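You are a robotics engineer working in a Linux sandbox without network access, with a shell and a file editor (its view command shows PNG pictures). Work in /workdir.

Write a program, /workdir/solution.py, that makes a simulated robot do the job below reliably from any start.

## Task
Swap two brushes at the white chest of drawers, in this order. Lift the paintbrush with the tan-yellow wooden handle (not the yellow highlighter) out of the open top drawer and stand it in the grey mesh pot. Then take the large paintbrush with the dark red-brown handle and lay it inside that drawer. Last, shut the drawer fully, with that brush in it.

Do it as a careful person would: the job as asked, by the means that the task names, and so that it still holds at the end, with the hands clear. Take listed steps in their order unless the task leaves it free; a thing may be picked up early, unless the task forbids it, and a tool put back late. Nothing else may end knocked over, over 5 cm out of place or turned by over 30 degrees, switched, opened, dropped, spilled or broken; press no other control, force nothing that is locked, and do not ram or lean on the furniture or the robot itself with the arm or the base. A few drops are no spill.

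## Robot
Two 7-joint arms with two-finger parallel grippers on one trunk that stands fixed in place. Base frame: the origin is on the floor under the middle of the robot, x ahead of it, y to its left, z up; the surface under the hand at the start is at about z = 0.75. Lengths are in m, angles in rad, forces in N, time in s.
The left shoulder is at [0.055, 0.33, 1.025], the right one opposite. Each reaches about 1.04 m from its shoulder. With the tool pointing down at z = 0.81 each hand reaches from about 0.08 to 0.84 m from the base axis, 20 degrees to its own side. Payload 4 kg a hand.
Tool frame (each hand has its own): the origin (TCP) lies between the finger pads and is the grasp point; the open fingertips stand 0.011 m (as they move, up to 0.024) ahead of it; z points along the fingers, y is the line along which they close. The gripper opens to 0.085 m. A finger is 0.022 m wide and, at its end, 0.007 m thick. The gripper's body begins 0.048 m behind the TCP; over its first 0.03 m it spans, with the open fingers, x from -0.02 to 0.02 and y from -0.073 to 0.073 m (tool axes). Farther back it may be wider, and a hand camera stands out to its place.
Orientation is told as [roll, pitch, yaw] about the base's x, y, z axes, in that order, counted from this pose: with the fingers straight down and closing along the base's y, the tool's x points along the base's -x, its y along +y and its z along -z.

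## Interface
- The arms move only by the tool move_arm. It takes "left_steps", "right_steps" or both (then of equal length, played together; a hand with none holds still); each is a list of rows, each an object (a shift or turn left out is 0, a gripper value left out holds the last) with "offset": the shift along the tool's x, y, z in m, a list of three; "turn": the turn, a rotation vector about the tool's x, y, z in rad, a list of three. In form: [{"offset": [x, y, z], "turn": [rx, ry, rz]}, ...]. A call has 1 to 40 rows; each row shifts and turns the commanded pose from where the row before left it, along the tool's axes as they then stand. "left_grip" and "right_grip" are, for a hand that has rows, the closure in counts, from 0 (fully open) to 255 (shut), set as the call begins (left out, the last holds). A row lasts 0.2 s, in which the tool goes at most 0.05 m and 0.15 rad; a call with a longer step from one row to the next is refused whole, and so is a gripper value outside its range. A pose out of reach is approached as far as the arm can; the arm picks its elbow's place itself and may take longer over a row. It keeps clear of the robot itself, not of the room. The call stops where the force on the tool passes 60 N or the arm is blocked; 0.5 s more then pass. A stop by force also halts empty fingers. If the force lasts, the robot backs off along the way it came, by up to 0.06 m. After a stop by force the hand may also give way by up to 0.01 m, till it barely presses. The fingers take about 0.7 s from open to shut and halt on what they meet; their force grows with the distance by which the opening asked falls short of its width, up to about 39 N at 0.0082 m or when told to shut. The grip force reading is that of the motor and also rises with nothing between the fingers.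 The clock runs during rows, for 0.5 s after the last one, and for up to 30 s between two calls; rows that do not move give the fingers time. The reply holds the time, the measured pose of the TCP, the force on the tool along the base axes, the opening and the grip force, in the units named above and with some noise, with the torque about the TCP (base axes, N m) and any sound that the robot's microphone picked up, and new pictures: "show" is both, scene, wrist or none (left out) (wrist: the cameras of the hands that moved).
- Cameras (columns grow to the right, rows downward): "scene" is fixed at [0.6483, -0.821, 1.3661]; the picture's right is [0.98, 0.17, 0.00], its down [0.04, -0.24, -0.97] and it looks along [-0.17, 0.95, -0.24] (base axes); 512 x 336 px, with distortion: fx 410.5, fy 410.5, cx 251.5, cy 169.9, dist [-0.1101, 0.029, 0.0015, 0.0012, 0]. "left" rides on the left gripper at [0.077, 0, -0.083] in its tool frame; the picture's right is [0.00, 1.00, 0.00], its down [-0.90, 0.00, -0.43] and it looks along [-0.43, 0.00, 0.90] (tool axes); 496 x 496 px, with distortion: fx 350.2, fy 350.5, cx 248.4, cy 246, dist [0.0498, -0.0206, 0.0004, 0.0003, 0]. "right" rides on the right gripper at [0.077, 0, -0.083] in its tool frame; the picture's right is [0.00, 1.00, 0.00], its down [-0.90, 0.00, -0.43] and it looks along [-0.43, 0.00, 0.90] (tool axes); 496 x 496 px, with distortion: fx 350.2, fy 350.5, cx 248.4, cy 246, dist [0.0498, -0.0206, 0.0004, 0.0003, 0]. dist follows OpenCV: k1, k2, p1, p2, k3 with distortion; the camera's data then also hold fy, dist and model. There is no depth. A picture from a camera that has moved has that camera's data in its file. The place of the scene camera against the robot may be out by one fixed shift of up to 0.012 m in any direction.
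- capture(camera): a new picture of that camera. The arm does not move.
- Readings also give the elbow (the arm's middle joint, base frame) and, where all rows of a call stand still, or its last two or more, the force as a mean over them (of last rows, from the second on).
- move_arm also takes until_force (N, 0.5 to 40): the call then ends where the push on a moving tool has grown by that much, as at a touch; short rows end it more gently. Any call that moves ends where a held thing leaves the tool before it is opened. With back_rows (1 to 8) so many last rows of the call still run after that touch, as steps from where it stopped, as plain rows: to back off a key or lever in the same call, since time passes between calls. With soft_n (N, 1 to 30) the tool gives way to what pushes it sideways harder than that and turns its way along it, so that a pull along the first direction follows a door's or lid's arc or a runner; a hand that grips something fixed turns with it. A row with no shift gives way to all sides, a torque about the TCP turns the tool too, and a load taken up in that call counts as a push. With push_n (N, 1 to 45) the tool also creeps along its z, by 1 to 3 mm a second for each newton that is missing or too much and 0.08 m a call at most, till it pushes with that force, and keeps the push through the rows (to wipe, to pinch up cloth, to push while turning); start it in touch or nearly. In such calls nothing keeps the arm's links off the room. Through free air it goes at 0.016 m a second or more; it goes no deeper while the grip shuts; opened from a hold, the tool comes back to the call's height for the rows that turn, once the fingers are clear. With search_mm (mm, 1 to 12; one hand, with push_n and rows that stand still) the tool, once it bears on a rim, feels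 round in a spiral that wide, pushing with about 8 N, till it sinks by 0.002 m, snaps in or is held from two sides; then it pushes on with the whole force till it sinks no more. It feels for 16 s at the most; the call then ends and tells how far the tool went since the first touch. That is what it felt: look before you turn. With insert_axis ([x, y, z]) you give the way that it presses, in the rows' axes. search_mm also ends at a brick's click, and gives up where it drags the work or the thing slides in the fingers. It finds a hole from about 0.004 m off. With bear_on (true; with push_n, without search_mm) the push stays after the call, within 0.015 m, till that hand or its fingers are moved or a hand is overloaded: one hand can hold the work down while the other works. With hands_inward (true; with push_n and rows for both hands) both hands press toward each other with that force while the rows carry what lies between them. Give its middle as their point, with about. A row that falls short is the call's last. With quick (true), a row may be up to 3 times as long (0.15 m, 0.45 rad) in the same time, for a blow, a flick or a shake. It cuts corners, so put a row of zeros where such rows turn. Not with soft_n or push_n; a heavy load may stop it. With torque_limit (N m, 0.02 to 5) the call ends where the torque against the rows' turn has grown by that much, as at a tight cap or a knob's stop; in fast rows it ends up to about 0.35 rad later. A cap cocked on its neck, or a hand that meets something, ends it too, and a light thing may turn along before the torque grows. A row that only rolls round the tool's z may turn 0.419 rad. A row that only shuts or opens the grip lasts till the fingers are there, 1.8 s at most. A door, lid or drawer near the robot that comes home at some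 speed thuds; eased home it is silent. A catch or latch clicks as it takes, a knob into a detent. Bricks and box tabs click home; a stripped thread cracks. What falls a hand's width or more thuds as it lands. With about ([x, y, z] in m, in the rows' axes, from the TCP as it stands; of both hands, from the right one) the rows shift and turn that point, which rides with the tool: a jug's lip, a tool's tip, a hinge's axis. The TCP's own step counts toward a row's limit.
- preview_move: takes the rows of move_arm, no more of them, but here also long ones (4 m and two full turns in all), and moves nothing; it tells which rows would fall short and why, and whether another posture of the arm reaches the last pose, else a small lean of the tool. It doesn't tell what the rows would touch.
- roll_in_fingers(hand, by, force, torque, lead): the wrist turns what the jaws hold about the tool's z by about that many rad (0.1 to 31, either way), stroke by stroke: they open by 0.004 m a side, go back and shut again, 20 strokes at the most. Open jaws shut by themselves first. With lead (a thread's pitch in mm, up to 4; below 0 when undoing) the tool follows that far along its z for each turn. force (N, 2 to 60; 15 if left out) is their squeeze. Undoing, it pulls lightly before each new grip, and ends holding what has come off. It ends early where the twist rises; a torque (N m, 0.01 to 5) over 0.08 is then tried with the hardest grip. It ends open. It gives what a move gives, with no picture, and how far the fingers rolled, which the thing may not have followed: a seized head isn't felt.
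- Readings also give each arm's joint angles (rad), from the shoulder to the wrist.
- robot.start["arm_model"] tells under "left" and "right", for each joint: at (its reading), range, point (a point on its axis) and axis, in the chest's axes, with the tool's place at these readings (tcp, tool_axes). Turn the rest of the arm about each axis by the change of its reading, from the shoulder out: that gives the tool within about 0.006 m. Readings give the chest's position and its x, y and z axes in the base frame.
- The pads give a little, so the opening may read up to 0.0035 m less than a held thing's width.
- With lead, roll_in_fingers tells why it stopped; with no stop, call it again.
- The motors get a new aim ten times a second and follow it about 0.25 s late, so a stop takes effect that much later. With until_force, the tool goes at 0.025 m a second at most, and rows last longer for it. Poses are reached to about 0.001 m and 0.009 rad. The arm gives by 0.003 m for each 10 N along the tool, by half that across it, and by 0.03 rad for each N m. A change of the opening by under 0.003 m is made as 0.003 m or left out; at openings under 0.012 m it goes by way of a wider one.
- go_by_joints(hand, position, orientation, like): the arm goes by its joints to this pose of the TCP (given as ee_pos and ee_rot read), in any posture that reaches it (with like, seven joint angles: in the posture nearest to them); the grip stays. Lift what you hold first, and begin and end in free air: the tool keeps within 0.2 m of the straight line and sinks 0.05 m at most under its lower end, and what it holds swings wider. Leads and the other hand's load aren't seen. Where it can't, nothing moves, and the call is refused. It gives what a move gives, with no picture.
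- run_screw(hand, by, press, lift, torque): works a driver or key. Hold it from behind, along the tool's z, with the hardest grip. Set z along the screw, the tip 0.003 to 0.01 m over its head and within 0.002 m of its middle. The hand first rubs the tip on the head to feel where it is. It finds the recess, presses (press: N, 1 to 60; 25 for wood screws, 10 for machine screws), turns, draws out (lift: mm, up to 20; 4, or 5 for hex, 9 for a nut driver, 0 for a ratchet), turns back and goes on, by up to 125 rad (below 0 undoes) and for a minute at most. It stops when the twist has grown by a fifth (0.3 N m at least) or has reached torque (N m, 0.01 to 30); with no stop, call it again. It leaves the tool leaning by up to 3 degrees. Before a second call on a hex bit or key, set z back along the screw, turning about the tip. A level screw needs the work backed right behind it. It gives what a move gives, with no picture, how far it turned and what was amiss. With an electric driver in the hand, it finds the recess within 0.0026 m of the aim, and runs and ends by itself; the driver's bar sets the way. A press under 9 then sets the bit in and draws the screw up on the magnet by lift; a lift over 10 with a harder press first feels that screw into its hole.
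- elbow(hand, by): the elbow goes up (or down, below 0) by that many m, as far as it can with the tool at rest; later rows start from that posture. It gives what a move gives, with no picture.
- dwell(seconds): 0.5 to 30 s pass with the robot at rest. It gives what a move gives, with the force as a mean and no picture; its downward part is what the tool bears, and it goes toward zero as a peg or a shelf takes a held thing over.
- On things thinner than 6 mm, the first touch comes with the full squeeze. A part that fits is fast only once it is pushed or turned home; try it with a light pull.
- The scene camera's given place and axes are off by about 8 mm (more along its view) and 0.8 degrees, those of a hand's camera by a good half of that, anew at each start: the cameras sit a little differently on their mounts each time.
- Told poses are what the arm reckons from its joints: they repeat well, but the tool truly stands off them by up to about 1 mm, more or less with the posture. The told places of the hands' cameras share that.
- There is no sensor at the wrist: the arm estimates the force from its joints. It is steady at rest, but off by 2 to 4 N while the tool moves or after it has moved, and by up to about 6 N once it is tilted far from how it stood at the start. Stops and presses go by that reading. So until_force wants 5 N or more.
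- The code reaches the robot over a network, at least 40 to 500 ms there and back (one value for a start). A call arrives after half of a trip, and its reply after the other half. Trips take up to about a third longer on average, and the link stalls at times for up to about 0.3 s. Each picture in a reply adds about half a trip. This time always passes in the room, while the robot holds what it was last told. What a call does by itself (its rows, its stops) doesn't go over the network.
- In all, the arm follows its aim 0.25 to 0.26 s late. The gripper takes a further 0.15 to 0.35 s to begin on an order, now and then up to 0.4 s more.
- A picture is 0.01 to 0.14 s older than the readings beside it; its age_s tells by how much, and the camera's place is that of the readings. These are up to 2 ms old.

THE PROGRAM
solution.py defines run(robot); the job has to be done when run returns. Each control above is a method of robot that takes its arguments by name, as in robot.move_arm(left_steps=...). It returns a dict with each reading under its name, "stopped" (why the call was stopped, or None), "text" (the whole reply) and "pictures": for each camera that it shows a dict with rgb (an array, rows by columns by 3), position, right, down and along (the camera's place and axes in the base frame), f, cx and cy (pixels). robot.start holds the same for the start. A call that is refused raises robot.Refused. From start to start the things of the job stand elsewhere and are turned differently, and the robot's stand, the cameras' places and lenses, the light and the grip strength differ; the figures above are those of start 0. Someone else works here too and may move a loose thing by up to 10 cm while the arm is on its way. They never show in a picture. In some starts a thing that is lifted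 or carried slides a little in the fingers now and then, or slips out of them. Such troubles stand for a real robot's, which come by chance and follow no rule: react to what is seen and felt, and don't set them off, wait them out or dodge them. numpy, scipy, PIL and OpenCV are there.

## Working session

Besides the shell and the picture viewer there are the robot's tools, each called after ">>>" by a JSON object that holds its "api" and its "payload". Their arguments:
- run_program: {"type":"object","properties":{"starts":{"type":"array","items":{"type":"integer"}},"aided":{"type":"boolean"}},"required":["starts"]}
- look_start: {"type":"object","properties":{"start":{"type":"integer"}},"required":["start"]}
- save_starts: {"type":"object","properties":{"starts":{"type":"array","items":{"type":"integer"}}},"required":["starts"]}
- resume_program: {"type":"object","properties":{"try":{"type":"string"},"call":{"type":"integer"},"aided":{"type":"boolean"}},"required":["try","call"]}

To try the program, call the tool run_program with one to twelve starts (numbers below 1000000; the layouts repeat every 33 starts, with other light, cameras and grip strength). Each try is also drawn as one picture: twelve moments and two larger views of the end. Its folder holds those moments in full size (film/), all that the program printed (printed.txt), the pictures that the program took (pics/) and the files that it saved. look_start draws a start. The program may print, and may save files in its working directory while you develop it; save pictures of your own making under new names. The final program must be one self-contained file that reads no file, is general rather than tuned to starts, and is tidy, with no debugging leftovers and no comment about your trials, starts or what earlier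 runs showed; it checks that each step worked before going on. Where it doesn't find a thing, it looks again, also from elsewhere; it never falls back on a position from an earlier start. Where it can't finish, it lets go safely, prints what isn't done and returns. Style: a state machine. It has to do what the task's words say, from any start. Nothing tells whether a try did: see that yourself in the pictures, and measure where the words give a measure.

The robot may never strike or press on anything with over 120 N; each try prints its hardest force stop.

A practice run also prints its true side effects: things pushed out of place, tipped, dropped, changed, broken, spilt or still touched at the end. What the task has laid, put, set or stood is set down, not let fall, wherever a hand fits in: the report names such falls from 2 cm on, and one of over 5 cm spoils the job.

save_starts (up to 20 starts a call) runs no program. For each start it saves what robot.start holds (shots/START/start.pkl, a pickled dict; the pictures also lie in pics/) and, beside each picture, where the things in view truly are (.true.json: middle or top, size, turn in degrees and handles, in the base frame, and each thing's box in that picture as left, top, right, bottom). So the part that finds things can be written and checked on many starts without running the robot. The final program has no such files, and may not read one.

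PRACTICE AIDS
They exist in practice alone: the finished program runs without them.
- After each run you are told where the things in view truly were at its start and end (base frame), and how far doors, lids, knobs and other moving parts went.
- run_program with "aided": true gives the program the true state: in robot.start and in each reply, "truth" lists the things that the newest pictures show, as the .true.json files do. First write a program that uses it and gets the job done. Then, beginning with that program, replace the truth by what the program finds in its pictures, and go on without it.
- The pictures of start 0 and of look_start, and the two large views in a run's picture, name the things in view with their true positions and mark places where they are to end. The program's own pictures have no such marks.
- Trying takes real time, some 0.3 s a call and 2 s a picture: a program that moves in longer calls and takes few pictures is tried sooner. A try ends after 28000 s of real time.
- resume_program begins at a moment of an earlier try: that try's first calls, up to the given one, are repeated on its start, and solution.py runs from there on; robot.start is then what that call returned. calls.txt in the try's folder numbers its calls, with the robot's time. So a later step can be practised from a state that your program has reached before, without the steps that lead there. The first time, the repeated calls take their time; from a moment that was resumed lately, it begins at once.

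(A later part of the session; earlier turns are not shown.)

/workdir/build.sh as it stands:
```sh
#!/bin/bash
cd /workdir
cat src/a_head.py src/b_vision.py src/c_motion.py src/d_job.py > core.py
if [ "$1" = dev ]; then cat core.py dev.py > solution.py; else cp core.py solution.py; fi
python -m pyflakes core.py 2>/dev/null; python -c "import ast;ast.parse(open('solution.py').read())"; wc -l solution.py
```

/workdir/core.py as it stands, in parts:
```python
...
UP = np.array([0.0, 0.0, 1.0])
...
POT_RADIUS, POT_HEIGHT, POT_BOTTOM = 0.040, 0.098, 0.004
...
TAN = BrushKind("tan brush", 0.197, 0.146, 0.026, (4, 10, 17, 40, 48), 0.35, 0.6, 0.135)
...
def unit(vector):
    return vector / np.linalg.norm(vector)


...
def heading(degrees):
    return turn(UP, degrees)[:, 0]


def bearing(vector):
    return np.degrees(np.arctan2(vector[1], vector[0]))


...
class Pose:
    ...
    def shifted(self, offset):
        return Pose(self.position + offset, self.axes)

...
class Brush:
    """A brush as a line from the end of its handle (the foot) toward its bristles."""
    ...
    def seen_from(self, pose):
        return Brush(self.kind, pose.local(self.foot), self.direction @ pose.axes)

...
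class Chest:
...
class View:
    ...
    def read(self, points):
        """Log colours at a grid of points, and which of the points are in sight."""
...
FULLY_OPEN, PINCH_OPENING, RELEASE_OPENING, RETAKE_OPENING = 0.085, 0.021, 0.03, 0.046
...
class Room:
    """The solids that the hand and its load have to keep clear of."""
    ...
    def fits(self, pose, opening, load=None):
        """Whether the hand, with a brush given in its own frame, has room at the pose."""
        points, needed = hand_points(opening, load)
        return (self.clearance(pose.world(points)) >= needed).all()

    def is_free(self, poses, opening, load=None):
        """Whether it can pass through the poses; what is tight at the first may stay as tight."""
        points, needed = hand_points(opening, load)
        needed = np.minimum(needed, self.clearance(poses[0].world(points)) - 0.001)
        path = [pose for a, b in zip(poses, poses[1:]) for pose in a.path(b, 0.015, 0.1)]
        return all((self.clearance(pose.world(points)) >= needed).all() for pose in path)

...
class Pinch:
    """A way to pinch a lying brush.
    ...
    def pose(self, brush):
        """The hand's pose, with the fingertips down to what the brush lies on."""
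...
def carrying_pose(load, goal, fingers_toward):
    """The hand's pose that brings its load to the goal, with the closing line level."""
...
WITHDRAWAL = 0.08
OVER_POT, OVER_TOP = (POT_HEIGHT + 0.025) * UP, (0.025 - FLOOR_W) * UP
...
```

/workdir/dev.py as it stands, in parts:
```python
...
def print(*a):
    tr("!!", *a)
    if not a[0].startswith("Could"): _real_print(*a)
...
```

```bash
cd /workdir && sed -n 320,620p src/d_job.py; cat ed.py; cat tt.sh
```

```text
    def descend(self, way_in):
        """Go down the way to its low end; a leaning hand feels its way, as its arm comes near the chest."""
        self.way_back = way_in
        if -way_in[0].axes[2, 2] > np.cos(np.radians(20)):
            self.left.move(way_in[::-1], step=0.02)
        elif self.left.feel(way_in[::-1], 0.005, 2 * TOUCH_FORCE):
            self.check_hold()
            raise Failure("the hand met something on its way down")

    def lower(self, goal, beyond):
        """Feel along the straight line to the goal and a little beyond; how far short it stopped."""
        back = unit(self.left.pose.position - goal.position)
        if not self.left.feel([goal.shifted(0.012 * back)], 0.004):
            self.left.feel([goal.shifted(-beyond * back)], 0.0015)
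        self.check_hold()
        return (self.left.pose.position - goal.position) @ back

    def feel_top(self, view):
        """The height of the chest's top, felt at a bare spot near its front edge."""
        chest, left = self.chest, self.left
        clutter = Clutter(view, chest.top_sheet(), partial(chest.hides, view.camera.position))
        spots = chest.sheet((0.04, 0.09), (-0.24, 0.25), 0.0, 0.02).reshape(-1, 3)
        cost = 10 * clutter.at(spots, 0.02) + np.linalg.norm(spots - left.shoulder, axis=1)
        left.grip(PINCH_OPENING)
        for spot in spots[np.argsort(cost)]:
            contact = Pose(spot + fingertip(PINCH_OPENING) * UP, tool_axes(0.0, chest.yaw))
            way_in = self.room.way_out(contact, PINCH_OPENING)
            if way_in and self.go(way_in[0]):
                self.way_back = way_in
                short, touched = self.lower(contact, 0.025), left.stopped
                self.back_out()
                if not touched:
                    break
                return spot[2] + short
        raise Failure("the chest's top cannot be felt where it was seen")

    def back_out(self):
        """Follow what is left of the way back into free air."""
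        height = self.left.pose.position[2]
        poses = [pose for pose in self.way_back[:-1] if pose.position[2] > height - 0.01] + self.way_back[-1:]
        if poses:
            self.left.move(poses, step=0.015)
        self.way_back = []

    def take(self, brush):
        """Shut the fingers on the brush."""
        self.left.grip(0.0)
        if not 0.004 < self.left.opening < 0.016:
            raise Failure(f"the fingers shut to {self.left.opening:.3f} m")
        load = brush.seen_from(self.left.pose)
        self.load = Brush(self.kind, load.foot * [1, 0, 1], unit(load.direction * [1, 0, 1]))
        self.set_down = False
        self.bad_poses.pop()
        if self.kind is TAN:
            self.room.standing = None

    def check_hold(self):
        if self.load is not None and (self.left.opening < 0.004 or "left the tool" in str(self.left.stopped)):
            raise Failure("the fingers are empty")

    def let_go(self, opening):
        self.left.send([{}])
        self.check_hold()
        self.left.grip(opening)
        self.load, self.set_down = None, True
        self.back_out()

    def push(self, v, force, slow_from=0.02):
        """Push the drawer in, easing it home; True if its catch clicked."""
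        left, start = self.left, self.opening_at_fingertips()
        run = [pushing_pose(self.chest, v, opening) for opening in np.arange(slow_from, start, 0.02)[::-1]]
        if not (run and left.feel(run, 0.005, force)):
            left.feel([pushing_pose(self.chest, v, -0.012)], 0.0015, force)
        self.room.chest = replace(self.chest, opening=max(self.opening_at_fingertips(), 0.0))
        return "click" in left.heard

    def opening_at_fingertips(self):
        return FRONT_SHUT_U - self.chest.frame.local(self.left.pose.world(PUSHING_EDGE))[0]

    def park_right(self):
        pose = HOME["right"][0]
        if self.right.pose.gap(pose)[0] > 0.01:
            self.right.move([pose], step=0.04, swing=0.13)

    # ------------------------------------------------------------ looking

    def search(self):
        """Views of the left camera all over the drawer and the top."""
        self.left.grip(FULLY_OPEN)
        for u, v, w, tilt, distance in SEARCH:
            if self.go(camera_pose(self.chest.at(u, v, w), tool_axes(tilt, self.chest.yaw), distance)):
                yield self.left.look()

    def observe(self, target):
        """Views of the right camera on a point, from one standpoint after another."""
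        right = self.right
        for tilt, yaw, distance in STANDPOINTS:
            pose = camera_pose(target, tool_axes(tilt, self.chest.yaw + yaw), distance)
            if self.room.is_free([right.pose, pose], right.opening) and right.reaches([pose]):
                right.move([pose], step=0.04, swing=0.13)
                self.left.update(right.reply)
                self.check_hold()
                yield right.look()

    def note_pot(self, view):
        """Take the pot's place from the view, if it shows the pot."""
        room, pot = self.room, find_pot(view, self.chest, self.room.pot)
        if pot is None:
            return False
        if room.standing is not None:
            room.standing = replace(room.standing, foot=room.standing.foot + pot - room.pot)
        room.pot = pot
        return True

    def measure(self, rough):
        """The brush from closer by and from two sides; None if it is not confirmed."""
        chest = self.chest
        across = unit(np.cross(rough.direction, UP))
        poses = [camera_pose(rough.middle, tool_axes(tilt, chest.yaw), 0.34).shifted(shift * across)
                 for tilt in (0, 20, -15, 35, 50) for shift in (0.055, -0.055, 0.12, -0.12)]

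        def unseen(pose):
            """How much of the brush is covered or foreshortened from there."""
            eye = pose.world(CAMERA_ON_TOOL.position)
            end_on = unit(rough.middle - eye) @ rough.direction
            return chest.hides(eye, rough.points()).sum() + round(6 * end_on ** 4)

        views, misses = [], 0
        for pose in sorted(poses, key=unseen):
            eye = pose.world(CAMERA_ON_TOOL.position)
            if any(parallax(rough, eye, view.camera.position) < 12 for view in views) or not self.go(pose):
                continue
            view = self.left.look()
            if find_brush_near(view, rough, chest):
                views.append(view)
            else:
                misses += 1
            if len(views) == 2 or misses == 3:
                break
        brush = triangulate(views, rough, chest) if len(views) == 2 else None
        if brush is None or not chest.bears(brush.points()):
            return None
        floor = chest.surface_under(brush.middle)
        around = grid(Pose(np.append(brush.middle[:2], floor), np.eye(3)), (-0.15, 0.15), (-0.15, 0.15), 0.001)
        self.around_brush = Clutter(views[0], around, partial(chest.hides, views[0].camera.position))
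        return brush.settled(floor + BRUSH_RADIUS)

    def watch_pot_and_load(self):
        for view in self.observe(self.room.pot + 0.12 * UP):
            load = find_held_brush(view, self.load, self.left.pose)
            if self.note_pot(view) and load is not None:
                self.load = load
                return
        raise Failure("the pot and the brush do not show together")

    def see_into_pot(self):
        """The tan brush standing in the pot, from two sides; None if it is not there."""
        self.left.grip(FULLY_OPEN)
        views = []
        for tilt, yaw in ((40, 15), (40, -25), (50, -5), (30, 35), (55, -35)):
            if self.go(camera_pose(self.room.pot + 0.07 * UP, tool_axes(tilt, self.chest.yaw + yaw), 0.33)):
                view = self.left.look()
                if self.note_pot(view):
                    views.append(view)
            standing = find_standing_brush(views[-2:], TAN, self.room.pot) if len(views) >= 2 else None
            if standing is not None or len(views) == 3:
                return standing
        return None

    # ------------------------------------------------------------ planning

    def shunned(self, pose):
        """How near a pose is to those that went wrong."""
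        gaps = np.array([pose.gap(other) for other in self.bad_poses]).reshape(-1, 2)
        return np.exp(-((gaps / [0.025, 0.6]) ** 2).sum(1)).sum()

    def pinches(self):
        """Ways to pinch the lying brush, the best first; those for awkward places come last."""
        kind = self.kind

        def cost(pinch, pose, crowding):
            twist = abs((bearing(-pose.axes[:, 0]) - self.chest.yaw - 40 + 180) % 360 - 180)
            too_low = kind is TAN and pinch.hold < POT_HEIGHT + 0.022
            return (abs(pinch.hold - kind.hold) / 0.02 + (pinch.lean / (12 if pinch.lean > 0 else 18)) ** 2
                    + (pinch.roll / 5) ** 2 + (pinch.skew / 15) ** 2 + twist / 60
                    + 5 * crowding + 3 * self.shunned(pose) + 5 * too_low)

        plain = (kind.hold + np.arange(-0.084, 0.022, 0.007), (1, -1), range(-32, 33, 8),
                 range(-10, 11, 5), [0])
        awkward = (np.arange(0.02, kind.handle + 0.02, 0.015), (1, -1), range(-40, 41, 10),
                   range(-14, 15, 7), range(-40, 41, 20))
        for ranges in (plain, awkward):
            pinches = list(itertools.starmap(Pinch, itertools.product(*ranges)))
            poses = [pinch.pose(self.brush) for pinch in pinches]
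            ends = np.array([pose.world(finger_ends(pinch.opening)) for pinch, pose in zip(pinches, poses)])
            costs = list(map(cost, pinches, poses, self.around_brush.at(ends, 0.0015).mean(1)))
            yield from (pinches[index] for index in np.argsort(costs))

    def plan_pinch(self):
        """The best pinch that has room, the way out of it, and the route to that way's top."""
        for pinch in self.pinches():
            grasp = pinch.pose(self.brush)
            way_in = self.left.is_near(grasp) and self.room.way_out(grasp, pinch.opening)
            way_out = way_in and self.room.way_out(grasp, PINCH_OPENING, pinch.turned(self.brush).seen_from(grasp))
            route = way_out and self.route(way_in[-1], way_in[::-1] + [grasp] + way_out)
            if route:
                return pinch, way_in, route
        raise Failure("the hand has no room to take it")

    def plan_stand(self):
        """The hand's pose with the brush seated in the pot, and the route to right over it; or None."""
        room = self.room
        for lean, swing in itertools.product((20, 12, 25), (0, -20, 20, -40)):
            away = np.tan(np.radians(lean)) * heading(bearing(room.pot - self.left.shoulder) + swing)
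            # The foot ends just over the bottom: pressed on it, it skids and shoves the light pot.
            foot = room.pot + (POT_BOTTOM + 0.003) * UP - 0.5 * POT_HEIGHT * away
            seat = carrying_pose(self.load, Brush(self.kind, foot, unit(UP + away)), away)
            entry, withdrawn = seat.shifted(OVER_POT), seat.shifted(-WITHDRAWAL * seat.axes[:, 2])
            if (room.fits(seat.shifted(-0.003 * UP), RELEASE_OPENING)
                    and room.is_free([entry, seat, withdrawn], RELEASE_OPENING)):
                route = self.route(entry, [seat, withdrawn])
                if route:
                    return seat, route
        return None

    def plan_retake(self):
        """The poses that take the steep brush and lift it clear, and the route to before it."""
        room, brush = self.room, self.brush
        rising = unit(brush.direction * [1, 1, 0] * brush.direction[2])
        low_end = brush.points()[:, 2].min()
        lift = 0.008 * rising + (OVER_POT if low_end > room.pot[2] - TOP_THICKNESS else OVER_TOP)
        ahead = bearing(brush.middle - self.left.shoulder)
        options = []
        for shift, tilt, swing in itertools.product(np.arange(-0.072, 0.017, 0.008), range(-15, 76, 15),
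                                                    (0, -25, 25, -50, 50)):
            natural = tool_axes(tilt, ahead + swing)
            closing = unit(np.cross(brush.direction, natural[:, 2]))
            closing *= np.sign(closing @ natural[:, 1])
            axes = np.column_stack([np.cross(closing, natural[:, 2]), closing, natural[:, 2]])
            grasp = Pose(brush.at(self.kind.hold + 0.005 + shift) - 0.008 * axes[:, 2], axes)
            cost = (3 * abs(brush.direction @ axes[:, 2]) + abs(closing[2]) + abs(swing) / 60
                    + 40 * abs(shift) + self.shunned(grasp))
            options.append((cost, grasp))
        for _, grasp in sorted(options, key=lambda option: option[0]):
            before, lifted = grasp.shifted(-WITHDRAWAL * grasp.axes[:, 2]), grasp.shifted(lift)
            if (room.fits(before, RETAKE_OPENING) and room.is_free([before, grasp], RETAKE_OPENING)
                    and Room(self.chest).is_free([grasp, lifted], RETAKE_OPENING)):
                route = self.route(before, [grasp, lifted])
                if route:
                    return grasp, lifted, route
        raise Failure("the hand has no room to take it")

    def plan_lay(self):
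        """The pose that lays the brush on the freest stretch of the drawer's floor, and the ways to it."""
        chest, kind, load = self.chest, self.kind, levelled(self.load)
        goals = []
        for shift, v, angle in itertools.product((0.0, -0.03, 0.03), np.arange(-0.28, 0.29, 0.02),
                                                 range(0, 360, 15)):
            direction = heading(chest.yaw + angle)
            middle = chest.at(chest.inner_u / 2 + shift, v, FLOOR_W + BRUSH_RADIUS)
            goals.append(Brush(kind, middle - kind.length / 2 * direction, direction))
        points = np.array([goal.points() for goal in goals])
        crowding = self.in_drawer.at(points, 0.015).max(1)
        u, v, _ = chest.frame.local(points).T
        slack = np.min([u - chest.inner_u, -u, SIDE_INNER_V - np.abs(v)], axis=(0, 1))
        options = []
        for goal, crowded, room_left in zip(goals, crowding, slack):
            contact = carrying_pose(load, goal, -UP)
            sunk = goal.foot[2] - BRUSH_RADIUS - contact.world(finger_points(self.left.opening))[:, 2].min()
            contact = contact.shifted(max(sunk, 0.0) * UP)
            distance, angle = self.left.pose.gap(contact)
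            cost = 20 * crowded + 3 * ramp(room_left, 0.045, 0.015) + angle + 2 * distance
            if room_left > 0.015:
                options.append((cost + 5 * self.shunned(contact), contact))
        for _, contact in sorted(options, key=lambda option: option[0]):
            way_in = self.room.way_out(contact, PINCH_OPENING, load)
            route = way_in and self.route(way_in[-1], way_in[::-1] + [contact])
            if route:
                return contact, way_in, route
        raise Failure("the hand finds no room in the drawer")

    def plan_push(self):
        """Where along the drawer's front to push, and the route to a pose over that place."""
        for v in (-0.13, -0.06, -0.26, 0.0, 0.1):
            poses = [pushing_pose(self.chest, v, opening)
                     for opening in np.linspace(self.chest.opening + 0.03, -0.012, 8)]
            route = self.route(poses[0].shifted(0.1 * UP), poses)
            if route:
                return v, route
        raise Failure("the hand cannot follow the drawer")


def run(robot):
    Job(robot).run()
A,B,C,D='src/a_head.py','src/b_vision.py','src/c_motion.py','src/d_job.py'
def sub(path, old, new):
    s=open(path).read(); assert s.count(old)==1,(path,old[:60],s.count(old)); open(path,'w').write(s.replace(old,new))
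def between(path, a, b, new):
    s=open(path).read(); i=s.index(a); j=s.index(b,i) if b else len(s); open(path,'w').write(s[:i]+new+s[j:])
#!/bin/bash
# tt.sh RUN [regex]: compact trace
grep -a "${2:-^==\|^!!\|MOVED\|FORCED\|plan_\|lower\|triang\|left the tool\|blocked\|60 N}" runs/$1/trace.txt | sed 's/ F \[.*E \[[^]]*\]//; s/stopped in row [0-9]* (left hand): //; s/; the comman.*//; s/  */ /g' | cut -c1-125
```

```bash
cd /workdir && cat dev.py | head -150; ls runs | tail -30
```

```text
# ======================= development harness (not part of the program)
import pickle, traceback, time as _time
np.set_printoptions(precision=1, suppress=True, linewidth=200)
_real_print = print
_T = open("trace.txt", "w")
def tr(*a): _real_print(*a, file=_T, flush=True)
def print(*a):
    tr("!!", *a)
    if not a[0].startswith("Could"): _real_print(*a)
_LOG, _TRUTH, _CTX = [], {}, {"state": "", "t": 0.0, "job": None, "prev": 0, "seq": [], "drops": 0}
_RNG = np.random.default_rng()
_DROP, _MOST_DROPS = {}, 2
_LEAN = {}
_SHOVE = ["front", "under", "side", "front", "under", "lean"]
_FROM = {"pick": 0.7, "inspect": 0.1, "stand": 0.1, "lay": 0.1}
_GUARDED_ONLY = False
_NAME = {TAN: "mop paintbrush", RED: "large round paintbrush"}
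class _Proxy:
    def __init__(s, r): s._r = r; s.start = r.start; s.Refused = r.Refused; s._truth(r.start)
    def _truth(s, rep):
        for t in rep.get("truth", []) or []:
            old = _TRUTH.get(t["name"])
            if old and "centre" in t and "drawer" not in t["name"] and np.linalg.norm(np.subtract(t["centre"], old["centre"])) > 0.004:
                job = _CTX["job"]
                if not (job and job.load is not None and t["name"] == _NAME[job.kind]):
                    tr("   MOVED", t["name"], old["centre"], "->", t["centre"], t.get("yaw"), t.get("tilt"))
            _TRUTH[t["name"]] = t
    def capture(s, camera):
        rep = s._r.capture(camera=camera); s._truth(rep); job = _CTX["job"]
        hand = getattr(job, camera)
        _LOG.append(dict(tag=f"{len(_LOG)}{_CTX['state'][:4]}", cam=camera, picture=rep["pictures"][camera], opening=hand.opening, mount=hand.mount_error.copy(),
                         left=(job.left.pose.position, job.left.pose.axes), truth=rep.get("truth"), kind=job.kind.name,
                         chest=job.room and (job.chest.frame.position, job.chest.frame.axes, job.chest.opening)))
        tr("   pic", _LOG[-1]["tag"], camera)
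        return rep
    def preview_move(s, **k):
        rep = s._r.preview_move(**k); _CTX["prev"] += 1
        txt = rep["text"]
        if txt != "every row is in reach": tr("   preview", txt[:140])
        return rep
    def _moved(s, what, hand, rep):
        _CTX["t"] = rep["t"]
        tr(f"   {rep['t']:.0f} {hand[0]} {what} ->", np.array(rep[hand + "_ee_pos"]) * 1000, np.degrees(rep[hand + "_ee_rot"]).round(), "op %.4f" % rep[hand + "_opening"], "F", np.array(rep[hand + "_force"]),
           "J", np.array(rep[hand + "_joint angles"]), "E", np.array(rep[hand + "_elbow"]) * 100, str(rep["stopped"] or "")[:70], rep.get("heard") or "")
        return rep
    def move_arm(s, **k):
        hand = "left" if "left_steps" in k else "right"
        job = _CTX["job"]; rows = k[hand + "_steps"]
        if hand == "left" and job.load is not None and len(rows) > 5 and _CTX["drops"] < _MOST_DROPS and ("until_force" in k or not _GUARDED_ONLY) and _RNG.random() < _DROP.get((_CTX["state"], job.kind.name[:3]), 0):
            _DROP.pop((_CTX["state"], job.kind.name[:3]))
            _CTX["drops"] += 1; n = int(_RNG.integers(max(1, min(_FROM[_CTX["state"]] * len(rows), len(rows) - 3)), len(rows) - 2))
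            rep = s._r.move_arm(**{**k, "left_steps": rows[:n]})
            if not rep["stopped"]:
                rep = s._r.move_arm(left_steps=rows[n:n + 3], left_grip=170); rep = dict(s._r.move_arm(left_steps=[{}], left_grip=255))
                rep["stopped"] = "FORCED: the held thing left the tool"
            return s._moved("FORCED DROP", hand, rep)
        return s._moved(f"{len(k[hand + '_steps'])}r" + "".join(f" {a}={b}" for a, b in k.items() if "steps" not in a), hand, s._r.move_arm(**k))
    def go_by_joints(s, **k): return s._moved("joints", k["hand"], s._r.go_by_joints(**k))
    def __getattr__(s, n): return getattr(s._r, n)
def _err(b):
    t = _TRUTH.get(_NAME[b.kind])
    return f"mid {b.middle * 1000} dir {bearing(b.direction):.1f}/{np.degrees(np.arcsin(b.direction[2])):.1f}" + (f" ERR {(b.middle - t['centre']) * 1000} true {t.get('yaw')}/{t.get('tilt')}" if t else "")
def _wrap(name, show):
    f = globals()[name]
    def g(*a, **k):
        r = f(*a, **k); tr("     ", name, "None" if r is None else show(r, *a)); return r
    globals()[name] = g
_wrap("find_brush_near", lambda r, *a: _err(r))
_wrap("triangulate", lambda r, *a: _err(r))
_wrap("find_standing_brush", lambda r, *a: _err(r))
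_wrap("find_held_brush", lambda r, v, k, h: f"hold {-r.foot @ r.direction * 1000:.1f} z {r.at(-r.foot[0] / r.direction[0])[2] * 1000:.1f} rot {np.degrees(np.arcsin(r.direction[2])):.1f} " + _err(r.carried_to(h)))
_wrap("find_pot", lambda r, *a: f"{r * 1000}" + (f" ERR {(r + [0, 0, .049] - _TRUTH['brush pot']['centre']) * 1000}" if "brush pot" in _TRUTH else ""))
_wrap("measure_mount", lambda r, *a: r * 1000)
def _chest_err(c, *a):
    t = _TRUTH.get("top supply chest drawer")
    return f"{c.frame.position * 1000} yaw {c.yaw:.1f} open {c.opening:.3f}" + (f" ERR {(c.frame.position - [t['handles'][0][0] + 0.312, t['centre'][1], 0.95]) * 1000}" if t and t.get("handles") else "")
_wrap("fit_chest", _chest_err)
def _method(name, show=None):
    f = getattr(Job, name)
    def g(self, *a, **k):
        if show is None:
            _CTX["state"] = name; _CTX["seq"].append(name[:4]); tr(f"== {name} {self.kind.name} t={_CTX['t']:.0f}")
        t0 = _time.process_time(); r = f(self, *a, **k)
        if show: tr("     ", name, "None" if r is None else show(self, r), "cpu %.1f" % (_time.process_time() - t0))
        return r
    setattr(Job, name, g)
def _lean(name):
    f = getattr(Job, name)
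    def g(self):
        if _RNG.random() < _LEAN.pop(name, 0):
            ch, left = self.chest, self.left
            where = _RNG.choice(["top", "top", "side", "front"]); over = _RNG.uniform(0.012, 0.03); skew = _RNG.uniform(-15, 15)
            out = heading(ch.yaw + skew + {"top": 0, "side": -90, "front": 180}[where])
            end = {"top": ch.at(0, -0.22, 0.02), "side": ch.at(-0.13, -SIDE_INNER_V, 0.0), "front": ch.at(ch.inner_u, -0.22, 0.0)}[where] + over * out
            goals = [Brush(self.kind, end, -out), Brush(self.kind, end - self.kind.length * out, out)]
            for goal in goals[::int(_RNG.choice([1, -1]))]:
                if self.go(carrying_pose(self.load, goal, -UP)):
                    left.grip(0.05); left.send([{}] * 3); left.grip(0.0); tr("   FORCED LEAN", where)
                    raise Failure("forced")
        return f(self)
    setattr(Job, name, g)
_lean("lay"); _lean("stand")
_plain_lay = Job.lay
def _shove(self):
    if not _SHOVE: return _plain_lay(self)
    import os
    n = int(open("/tmp/_shove_n").read()) if os.path.exists("/tmp/_shove_n") else int(_RNG.integers(0, 6))
    try: open("/tmp/_shove_n", "w").write(str(n + 1))
    except Exception: pass
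    where = _SHOVE[n % len(_SHOVE)]; _SHOVE.clear()
    ch, left = self.chest, self.left; self.park_right()
    if where == "lean":
        end = ch.at(0.008, -0.21, 0.06)
        for goal in [Brush(self.kind, end, -heading(ch.yaw))]:
            if self.go(carrying_pose(self.load, goal, -UP)):
                left.grip(0.03); left.send([{}] * 3); left.grip(0.0); tr("   FORCED LEAN", where); raise Failure("forced")
    out = {"front": 180, "under": 0, "side": -90}[where] + ch.yaw
    mid = ch.at(-0.135, -0.225, FLOOR_W + BRUSH_RADIUS)
    for sign in (1, -1):
        d = heading(out + sign * 90); contact = carrying_pose(self.load, Brush(self.kind, mid - self.kind.length / 2 * d, d), -UP)
        contact = contact.shifted(max(0, ch.at(0, 0, FLOOR_W)[2] - contact.world(finger_points(0.011))[:, 2].min()) * UP)
        way_in = self.room.way_out(contact, PINCH_OPENING, self.load); route = way_in and self.route(way_in[-1], way_in[::-1] + [contact])
        if route: break
    left.move(route); self.descend(way_in); self.lower(contact, 0.01); self.let_go(PINCH_OPENING); left.grip(0.06)
    travel = {"front": 0.134 - _RNG.uniform(0.006, 0.05), "under": 0.135 + _RNG.uniform(-0.02, 0.05), "side": 0.125 - _RNG.uniform(0.006, 0.05)}[where]
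    axes = tool_axes(40, out) if where == "under" else tool_axes(-32, out + 180) if where == "front" else tool_axes(30, out)
    def at(s):
        pts = finger_points(0.06) @ axes.T; low = pts[:, 2].min(); lead = (pts[pts[:, 2] < low + 0.009] @ heading(out)).max()
        return Pose(mid + (s - BRUSH_RADIUS - lead) * heading(out) + (0.002 - BRUSH_RADIUS - low) * UP, axes)
    begin = at(-0.008 if where != "under" else 0.0)
    way = [begin.shifted(0.03 * UP), begin.shifted(0.26 * UP)]
    tr("   FORCED SHOVE", where, travel, self.go(way[1]))
    if not left.feel([way[0], begin, at(travel)], 0.005, 12): pass
    left.move([begin] + way, step=0.015)
    self.set_down = False
    return State.FIND
Job.lay = _shove
for _s in State:
    if _s is not State.END: _method(_s.name.lower())
_method("plan_pinch", lambda s, r: f"{r[0].hold*1000:.0f} side {r[0].side} lean {r[0].lean} roll {r[0].roll} skew {r[0].skew} route {len(r[2])}")
_method("plan_retake", lambda s, r: f"route {len(r[2])}")
_method("plan_lay", lambda s, r: _err(s.load.carried_to(r[0])).split("ERR")[0])
_method("plan_stand", lambda s, r: f"route {len(r[1])}")
_method("lower", lambda s, r: f"short {r * 1000:.1f}")
_method("push", lambda s, r: f"click {r} opening {s.opening_at_fingertips() * 1000:.1f}")
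def run(robot):
    try:
        job = _CTX["job"] = Job(_Proxy(robot)); job.run()
013_start35
013_start36
013_start37
013_start38
013_start39
013_start40
013_start41
013_start42
013_start43
014_start44
014_start45
014_start46
014_start47
014_start48
014_start49
014_start50
014_start51
015_start46
016_start52
016_start66
016_start67
016_start68
016_start69
016_start70
017_start34
017_start35
017_start36
017_start37
017_start41
017_start42
```

```bash
cd /workdir && ls runs/017_35* ; ./tt.sh $(ls runs | grep 017 | grep 35) | head -80
```

```text
== survey tan brush t=0
 lower short 1.8 cpu 0.0
== find tan brush t=46
 triangulate mid [507.1 231.4 775.2] dir -2.5/0.9 ERR [-2.9 -2.6 0.2] true -2.0/1
== pick tan brush t=60
 plan_pinch 135 side 1 lean 0 roll 0 skew 0 route 1 cpu 0.2
 MOVED mop paintbrush [0.51, 0.234, 0.775] -> [0.572, 0.236, 0.775] -2.0 1
!! Could not pick the brush up: it is not where it was.
== recover tan brush t=67
== find tan brush t=71
 triangulate mid [568.6 233.7 774.2] dir -2.2/1.1 ERR [-3.4 -2.3 -0.8] true -2.0/1
== pick tan brush t=80
 plan_pinch 121 side 1 lean 16 roll 0 skew 0 route 1 cpu 0.3
 lower short 0.4 cpu 0.0
== inspect tan brush t=102
== stand tan brush t=107
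 plan_stand None cpu 0.0
!! The brush cannot be stood in the pot as it is held.
== lay tan brush t=107
 lower short 0.2 cpu 0.0
 FORCED SHOVE under 0.11546541456821295 True
!! Could not lay the brush in the drawer: the force on the tool passed its limit at 71 N (the readings are from after the sto
== recover tan brush t=144
== review tan brush t=144
 MOVED mop paintbrush [0.482, 0.236, 1.015] -> [0.492, 0.02, 0.775] 90.0 1
 MOVED spare masking tape [0.649, 0.15, 0.782] -> [0.657, 0.15, 0.782] -90.0 0
 MOVED spare viridian paint pan [0.475, 0.16, 0.774] -> [0.483, 0.16, 0.774] -75.0 0
 MOVED spare violet paint pan [0.475, 0.19, 0.774] -> [0.483, 0.19, 0.774] -98.0 0
 MOVED old round paintbrush [0.51, 0.26, 0.773] -> [0.518, 0.26, 0.773] 1.0 1
 MOVED spare burnt sienna paint pan [0.442, 0.16, 0.774] -> [0.45, 0.16, 0.774] -81.0 0
 MOVED spare yellow ochre paint pan [0.442, 0.19, 0.774] -> [0.45, 0.19, 0.774] -104.0 0
 MOVED spare scarlet paint pan [0.409, 0.16, 0.774] -> [0.417, 0.16, 0.774] -87.0 0
== find tan brush t=154
 MOVED spare ultramarine paint pan [0.409, 0.19, 0.774] -> [0.417, 0.19, 0.774] -110.0 0
 MOVED pen [0.483, 0.306, 0.774] -> [0.491, 0.306, 0.774] 4.0 0
 MOVED highlighter [0.471, 0.338, 0.778] -> [0.479, 0.338, 0.778] 1.0 0
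 triangulate mid [492.5 13.5 773.1] dir 89.4/0.1 ERR [ 0.5 -6.5 -1.9] true 90.0/1
== pick tan brush t=163
 plan_pinch 135 side 1 lean 0 roll 0 skew 0 route 1 cpu 0.2
 MOVED marker pen [0.459, 0.37, 0.778] -> [0.467, 0.37, 0.778] -2.0 0
 lower short 0.6 cpu 0.0
== inspect tan brush t=186
 189 l 8r -> [ 459.9 82.2 1029.4] [ 0. 0. 135.] op 0.0000 the held thing left the tool
!! Could not see how the brush sits in the fingers: the held thing left the tool
== recover tan brush t=189
!! The tan brush has slipped out of the fingers.
== review tan brush t=189
 MOVED mop paintbrush [0.492, 0.02, 0.775] -> [0.596, -0.041, 0.775] -21.0 144
== find tan brush t=201
 triangulate mid [593.9 -41.9 774.5] dir -21.9/0.9 ERR [-2.1 -0.9 -0.5] true -21.0/144
== pick tan brush t=210
 plan_pinch 128 side 1 lean 32 roll 5 skew 0 route 1 cpu 0.5
 lower short -0.4 cpu 0.0
 237 l 17r -> [ 583.6 -31.7 1020.4] [ -6. -32. -19.] op 0.0000 the held thing left the tool; the comma thud
!! Could not pick the brush up: the held thing left the tool
== recover tan brush t=237
!! The tan brush has slipped out of the fingers.
== review tan brush t=244
 MOVED mop paintbrush [0.596, -0.041, 0.775] -> [0.451, 0.087, 0.775] -80.0 36
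== find tan brush t=256
 triangulate mid [451.1 88.5 774.1] dir -80.4/0.6 ERR [ 0.1 1.5 -0.9] true -80.0/36
== pick tan brush t=265
 plan_pinch 135 side -1 lean 0 roll 0 skew 0 route 1 cpu 0.2
 lower short 0.4 cpu 0.0
== inspect tan brush t=290
== stand tan brush t=295
 plan_stand route 1 cpu 0.0
 plan_stand route 1 cpu 0.0
 lower short -0.0 cpu 0.0
== review tan brush t=318
 MOVED mop paintbrush [0.782, 0.145, 1.053] -> [0.787, 0.143, 1.037] -14.0 63
== find red-brown brush t=333
 triangulate mid [675.7 47.6 954.5] dir -90.7/0.9 ERR [ 0.7 -0.4 -0.5] true -90.0/1
== pick red-brown brush t=341
 plan_pinch 125 side -1 lean -16 roll 0 skew 0 route 1 cpu 0.2
 lower short -0.1 cpu 0.0
== inspect red-brown brush t=360
== lay red-brown brush t=368
 plan_lay mid [484.6 23. 774.9] dir -45.2/0.0 cpu 0.4
 lower short 0.9 cpu 0.0ls: cannot access 'runs/017_35*': No such file or directory
```

```bash
cd /workdir && cp -r src src_bak2 && sed -i 's/^_SHOVE = .*/_SHOVE = []/' dev.py && sed -n 150,175p dev.py && ./build.sh && awk 'length>105 {print FILENAME": "FNR": "length}' src/*.py && python - <<'E'
import ast,re,collections
s=open('core.py').read(); t=ast.parse(s)
names=set()
for n in ast.walk(t):
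    if isinstance(n,(ast.FunctionDef,ast.ClassDef)): names.add(n.name)
    if isinstance(n,ast.Name) and isinstance(n.ctx,ast.Store): names.add(n.id)
    if isinstance(n,ast.Attribute) and isinstance(n.ctx,ast.Store): names.add(n.attr)
    if isinstance(n,ast.alias): names.add(n.asname or n.name)
    if isinstance(n,ast.arg): names.add(n.arg)
for n in sorted(names):
    if len(re.findall(r'\b'+re.escape(n)+r'\b',s))<2: print('once',n)
for f in ast.walk(t):
    if isinstance(f,ast.FunctionDef):
        st={n.id for n in ast.walk(f) if isinstance(n,ast.Name) and isinstance(n.ctx,ast.Store)}|{a.arg for a in f.args.args}
        ld={n.id for n in ast.walk(f) if isinstance(n,ast.Name) and isinstance(n.ctx,ast.Load)}
        if st-ld-{'_','self'}: print(f.name,st-ld-{'_'})
E
```

```text
        job = _CTX["job"] = Job(_Proxy(robot)); job.run()
    except Exception:
        tr(traceback.format_exc()); _real_print(traceback.format_exc()[-600:])
    finally:
        _real_print(" ".join(_CTX["seq"]), "| t=%.0f previews %d pics %d" % (_CTX["t"], _CTX["prev"], len(_LOG)))
        pickle.dump((robot.start, _LOG), open("log.pkl", "wb"))
1528 solution.py
src/b_vision.py: 288: 107
src/b_vision.py: 304: 106
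src/c_motion.py: 109: 112
src/c_motion.py: 217: 107
src/c_motion.py: 223: 108
src/d_job.py: 290: 106
src/d_job.py: 321: 108
src/d_job.py: 359: 110
src/d_job.py: 377: 110
src/d_job.py: 390: 107
src/d_job.py: 450: 107
src/d_job.py: 463: 111
src/d_job.py: 480: 108
src/d_job.py: 503: 107
src/d_job.py: 514: 108
src/d_job.py: 523: 115
src/d_job.py: 573: 107
src/d_job.py: 588: 108
once give_up
once inspect
once recover
once retake
once review
once survey
```

```bash
cd /workdir && cat > t7.py <<'E'
from core import *
chest=Chest(Pose(np.array([0.62,0.17,0.95]),np.eye(3)),0.3)
room=Room(chest); room.pot=np.array([0.77,0.15,0.95]); shoulder=np.array([0.055,0.33,1.025])
b=Brush(TAN,np.array([0.41,0.23,0.775]),np.array([1.,0,0]))
def ok(load,leans=(20,12,25)):
    out=[]
    for lean,swing in itertools.product(leans,(0,-20,20,-40)):
        away = np.tan(np.radians(lean)) * heading(bearing(room.pot - shoulder) + swing)
        foot = room.pot + (POT_BOTTOM + 0.003) * UP - 0.5 * POT_HEIGHT * away
        seat = carrying_pose(load, Brush(TAN, foot, unit(UP + away)), away)
        entry, withdrawn = seat.shifted(OVER_POT), seat.shifted(-WITHDRAWAL * seat.axes[:, 2])
        if room.fits(seat.shifted(-0.003 * UP), RELEASE_OPENING) and room.is_free([entry, seat, withdrawn], RELEASE_OPENING): return str(lean)
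    return '--'
for side in (1,-1):
    print('side',side, list(range(-32,33,8)))
    for hold in np.arange(0.107,0.16,0.007):
        row=[]
        for lean in range(-32,33,8):
            p=Pinch(hold,side,lean,0,0); l=b.seen_from(p.pose(b)); row.append(ok(l)+'/'+ok(l,(20,12,25,16,6,29)))
        print('%.3f'%hold,' '.join('%6s'%r for r in row))
E
python t7.py
```

```text
side 1 [-32, -24, -16, -8, 0, 8, 16, 24, 32]
0.107   --/6  --/--  --/--  --/--  --/--  --/--  --/--  --/--  --/--
0.114  20/20  20/20  12/12  12/12  --/--  --/--  --/--  --/--  --/--
0.121  20/20  20/20  20/20  20/20  20/20  20/20  --/--  --/--  --/--
0.128  20/20  20/20  20/20  20/20  20/20  20/20  20/20  --/--  --/--
0.135  20/20  20/20  20/20  20/20  20/20  20/20  20/20  25/25  --/--
0.142  20/20  20/20  20/20  20/20  20/20  20/20  20/20  20/20  --/--
0.149  20/20  20/20  20/20  20/20  20/20  20/20  20/20  20/20  25/25
0.156  20/20  20/20  20/20  20/20  20/20  20/20  20/20  20/20  --/29
side -1 [-32, -24, -16, -8, 0, 8, 16, 24, 32]
0.107  --/--  --/--  --/--  --/--  --/--  --/--  --/--  --/--   --/6
0.114  --/--  --/--  --/--  --/--  --/--  12/12  12/12  20/20  20/20
0.121  --/--  --/--  --/--  20/20  20/20  20/20  20/20  20/20  20/20
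0.128  --/--  --/--  20/20  20/20  20/20  20/20  20/20  20/20  20/20
0.135  --/--  25/25  20/20  20/20  20/20  20/20  20/20  20/20  20/20
0.142  --/--  20/20  20/20  20/20  20/20  20/20  20/20  20/20  20/20
0.149  20/20  20/20  20/20  20/20  20/20  20/20  20/20  20/20  20/20
0.156  20/20  20/20  20/20  20/20  20/20  20/20  20/20  20/20  20/20
```

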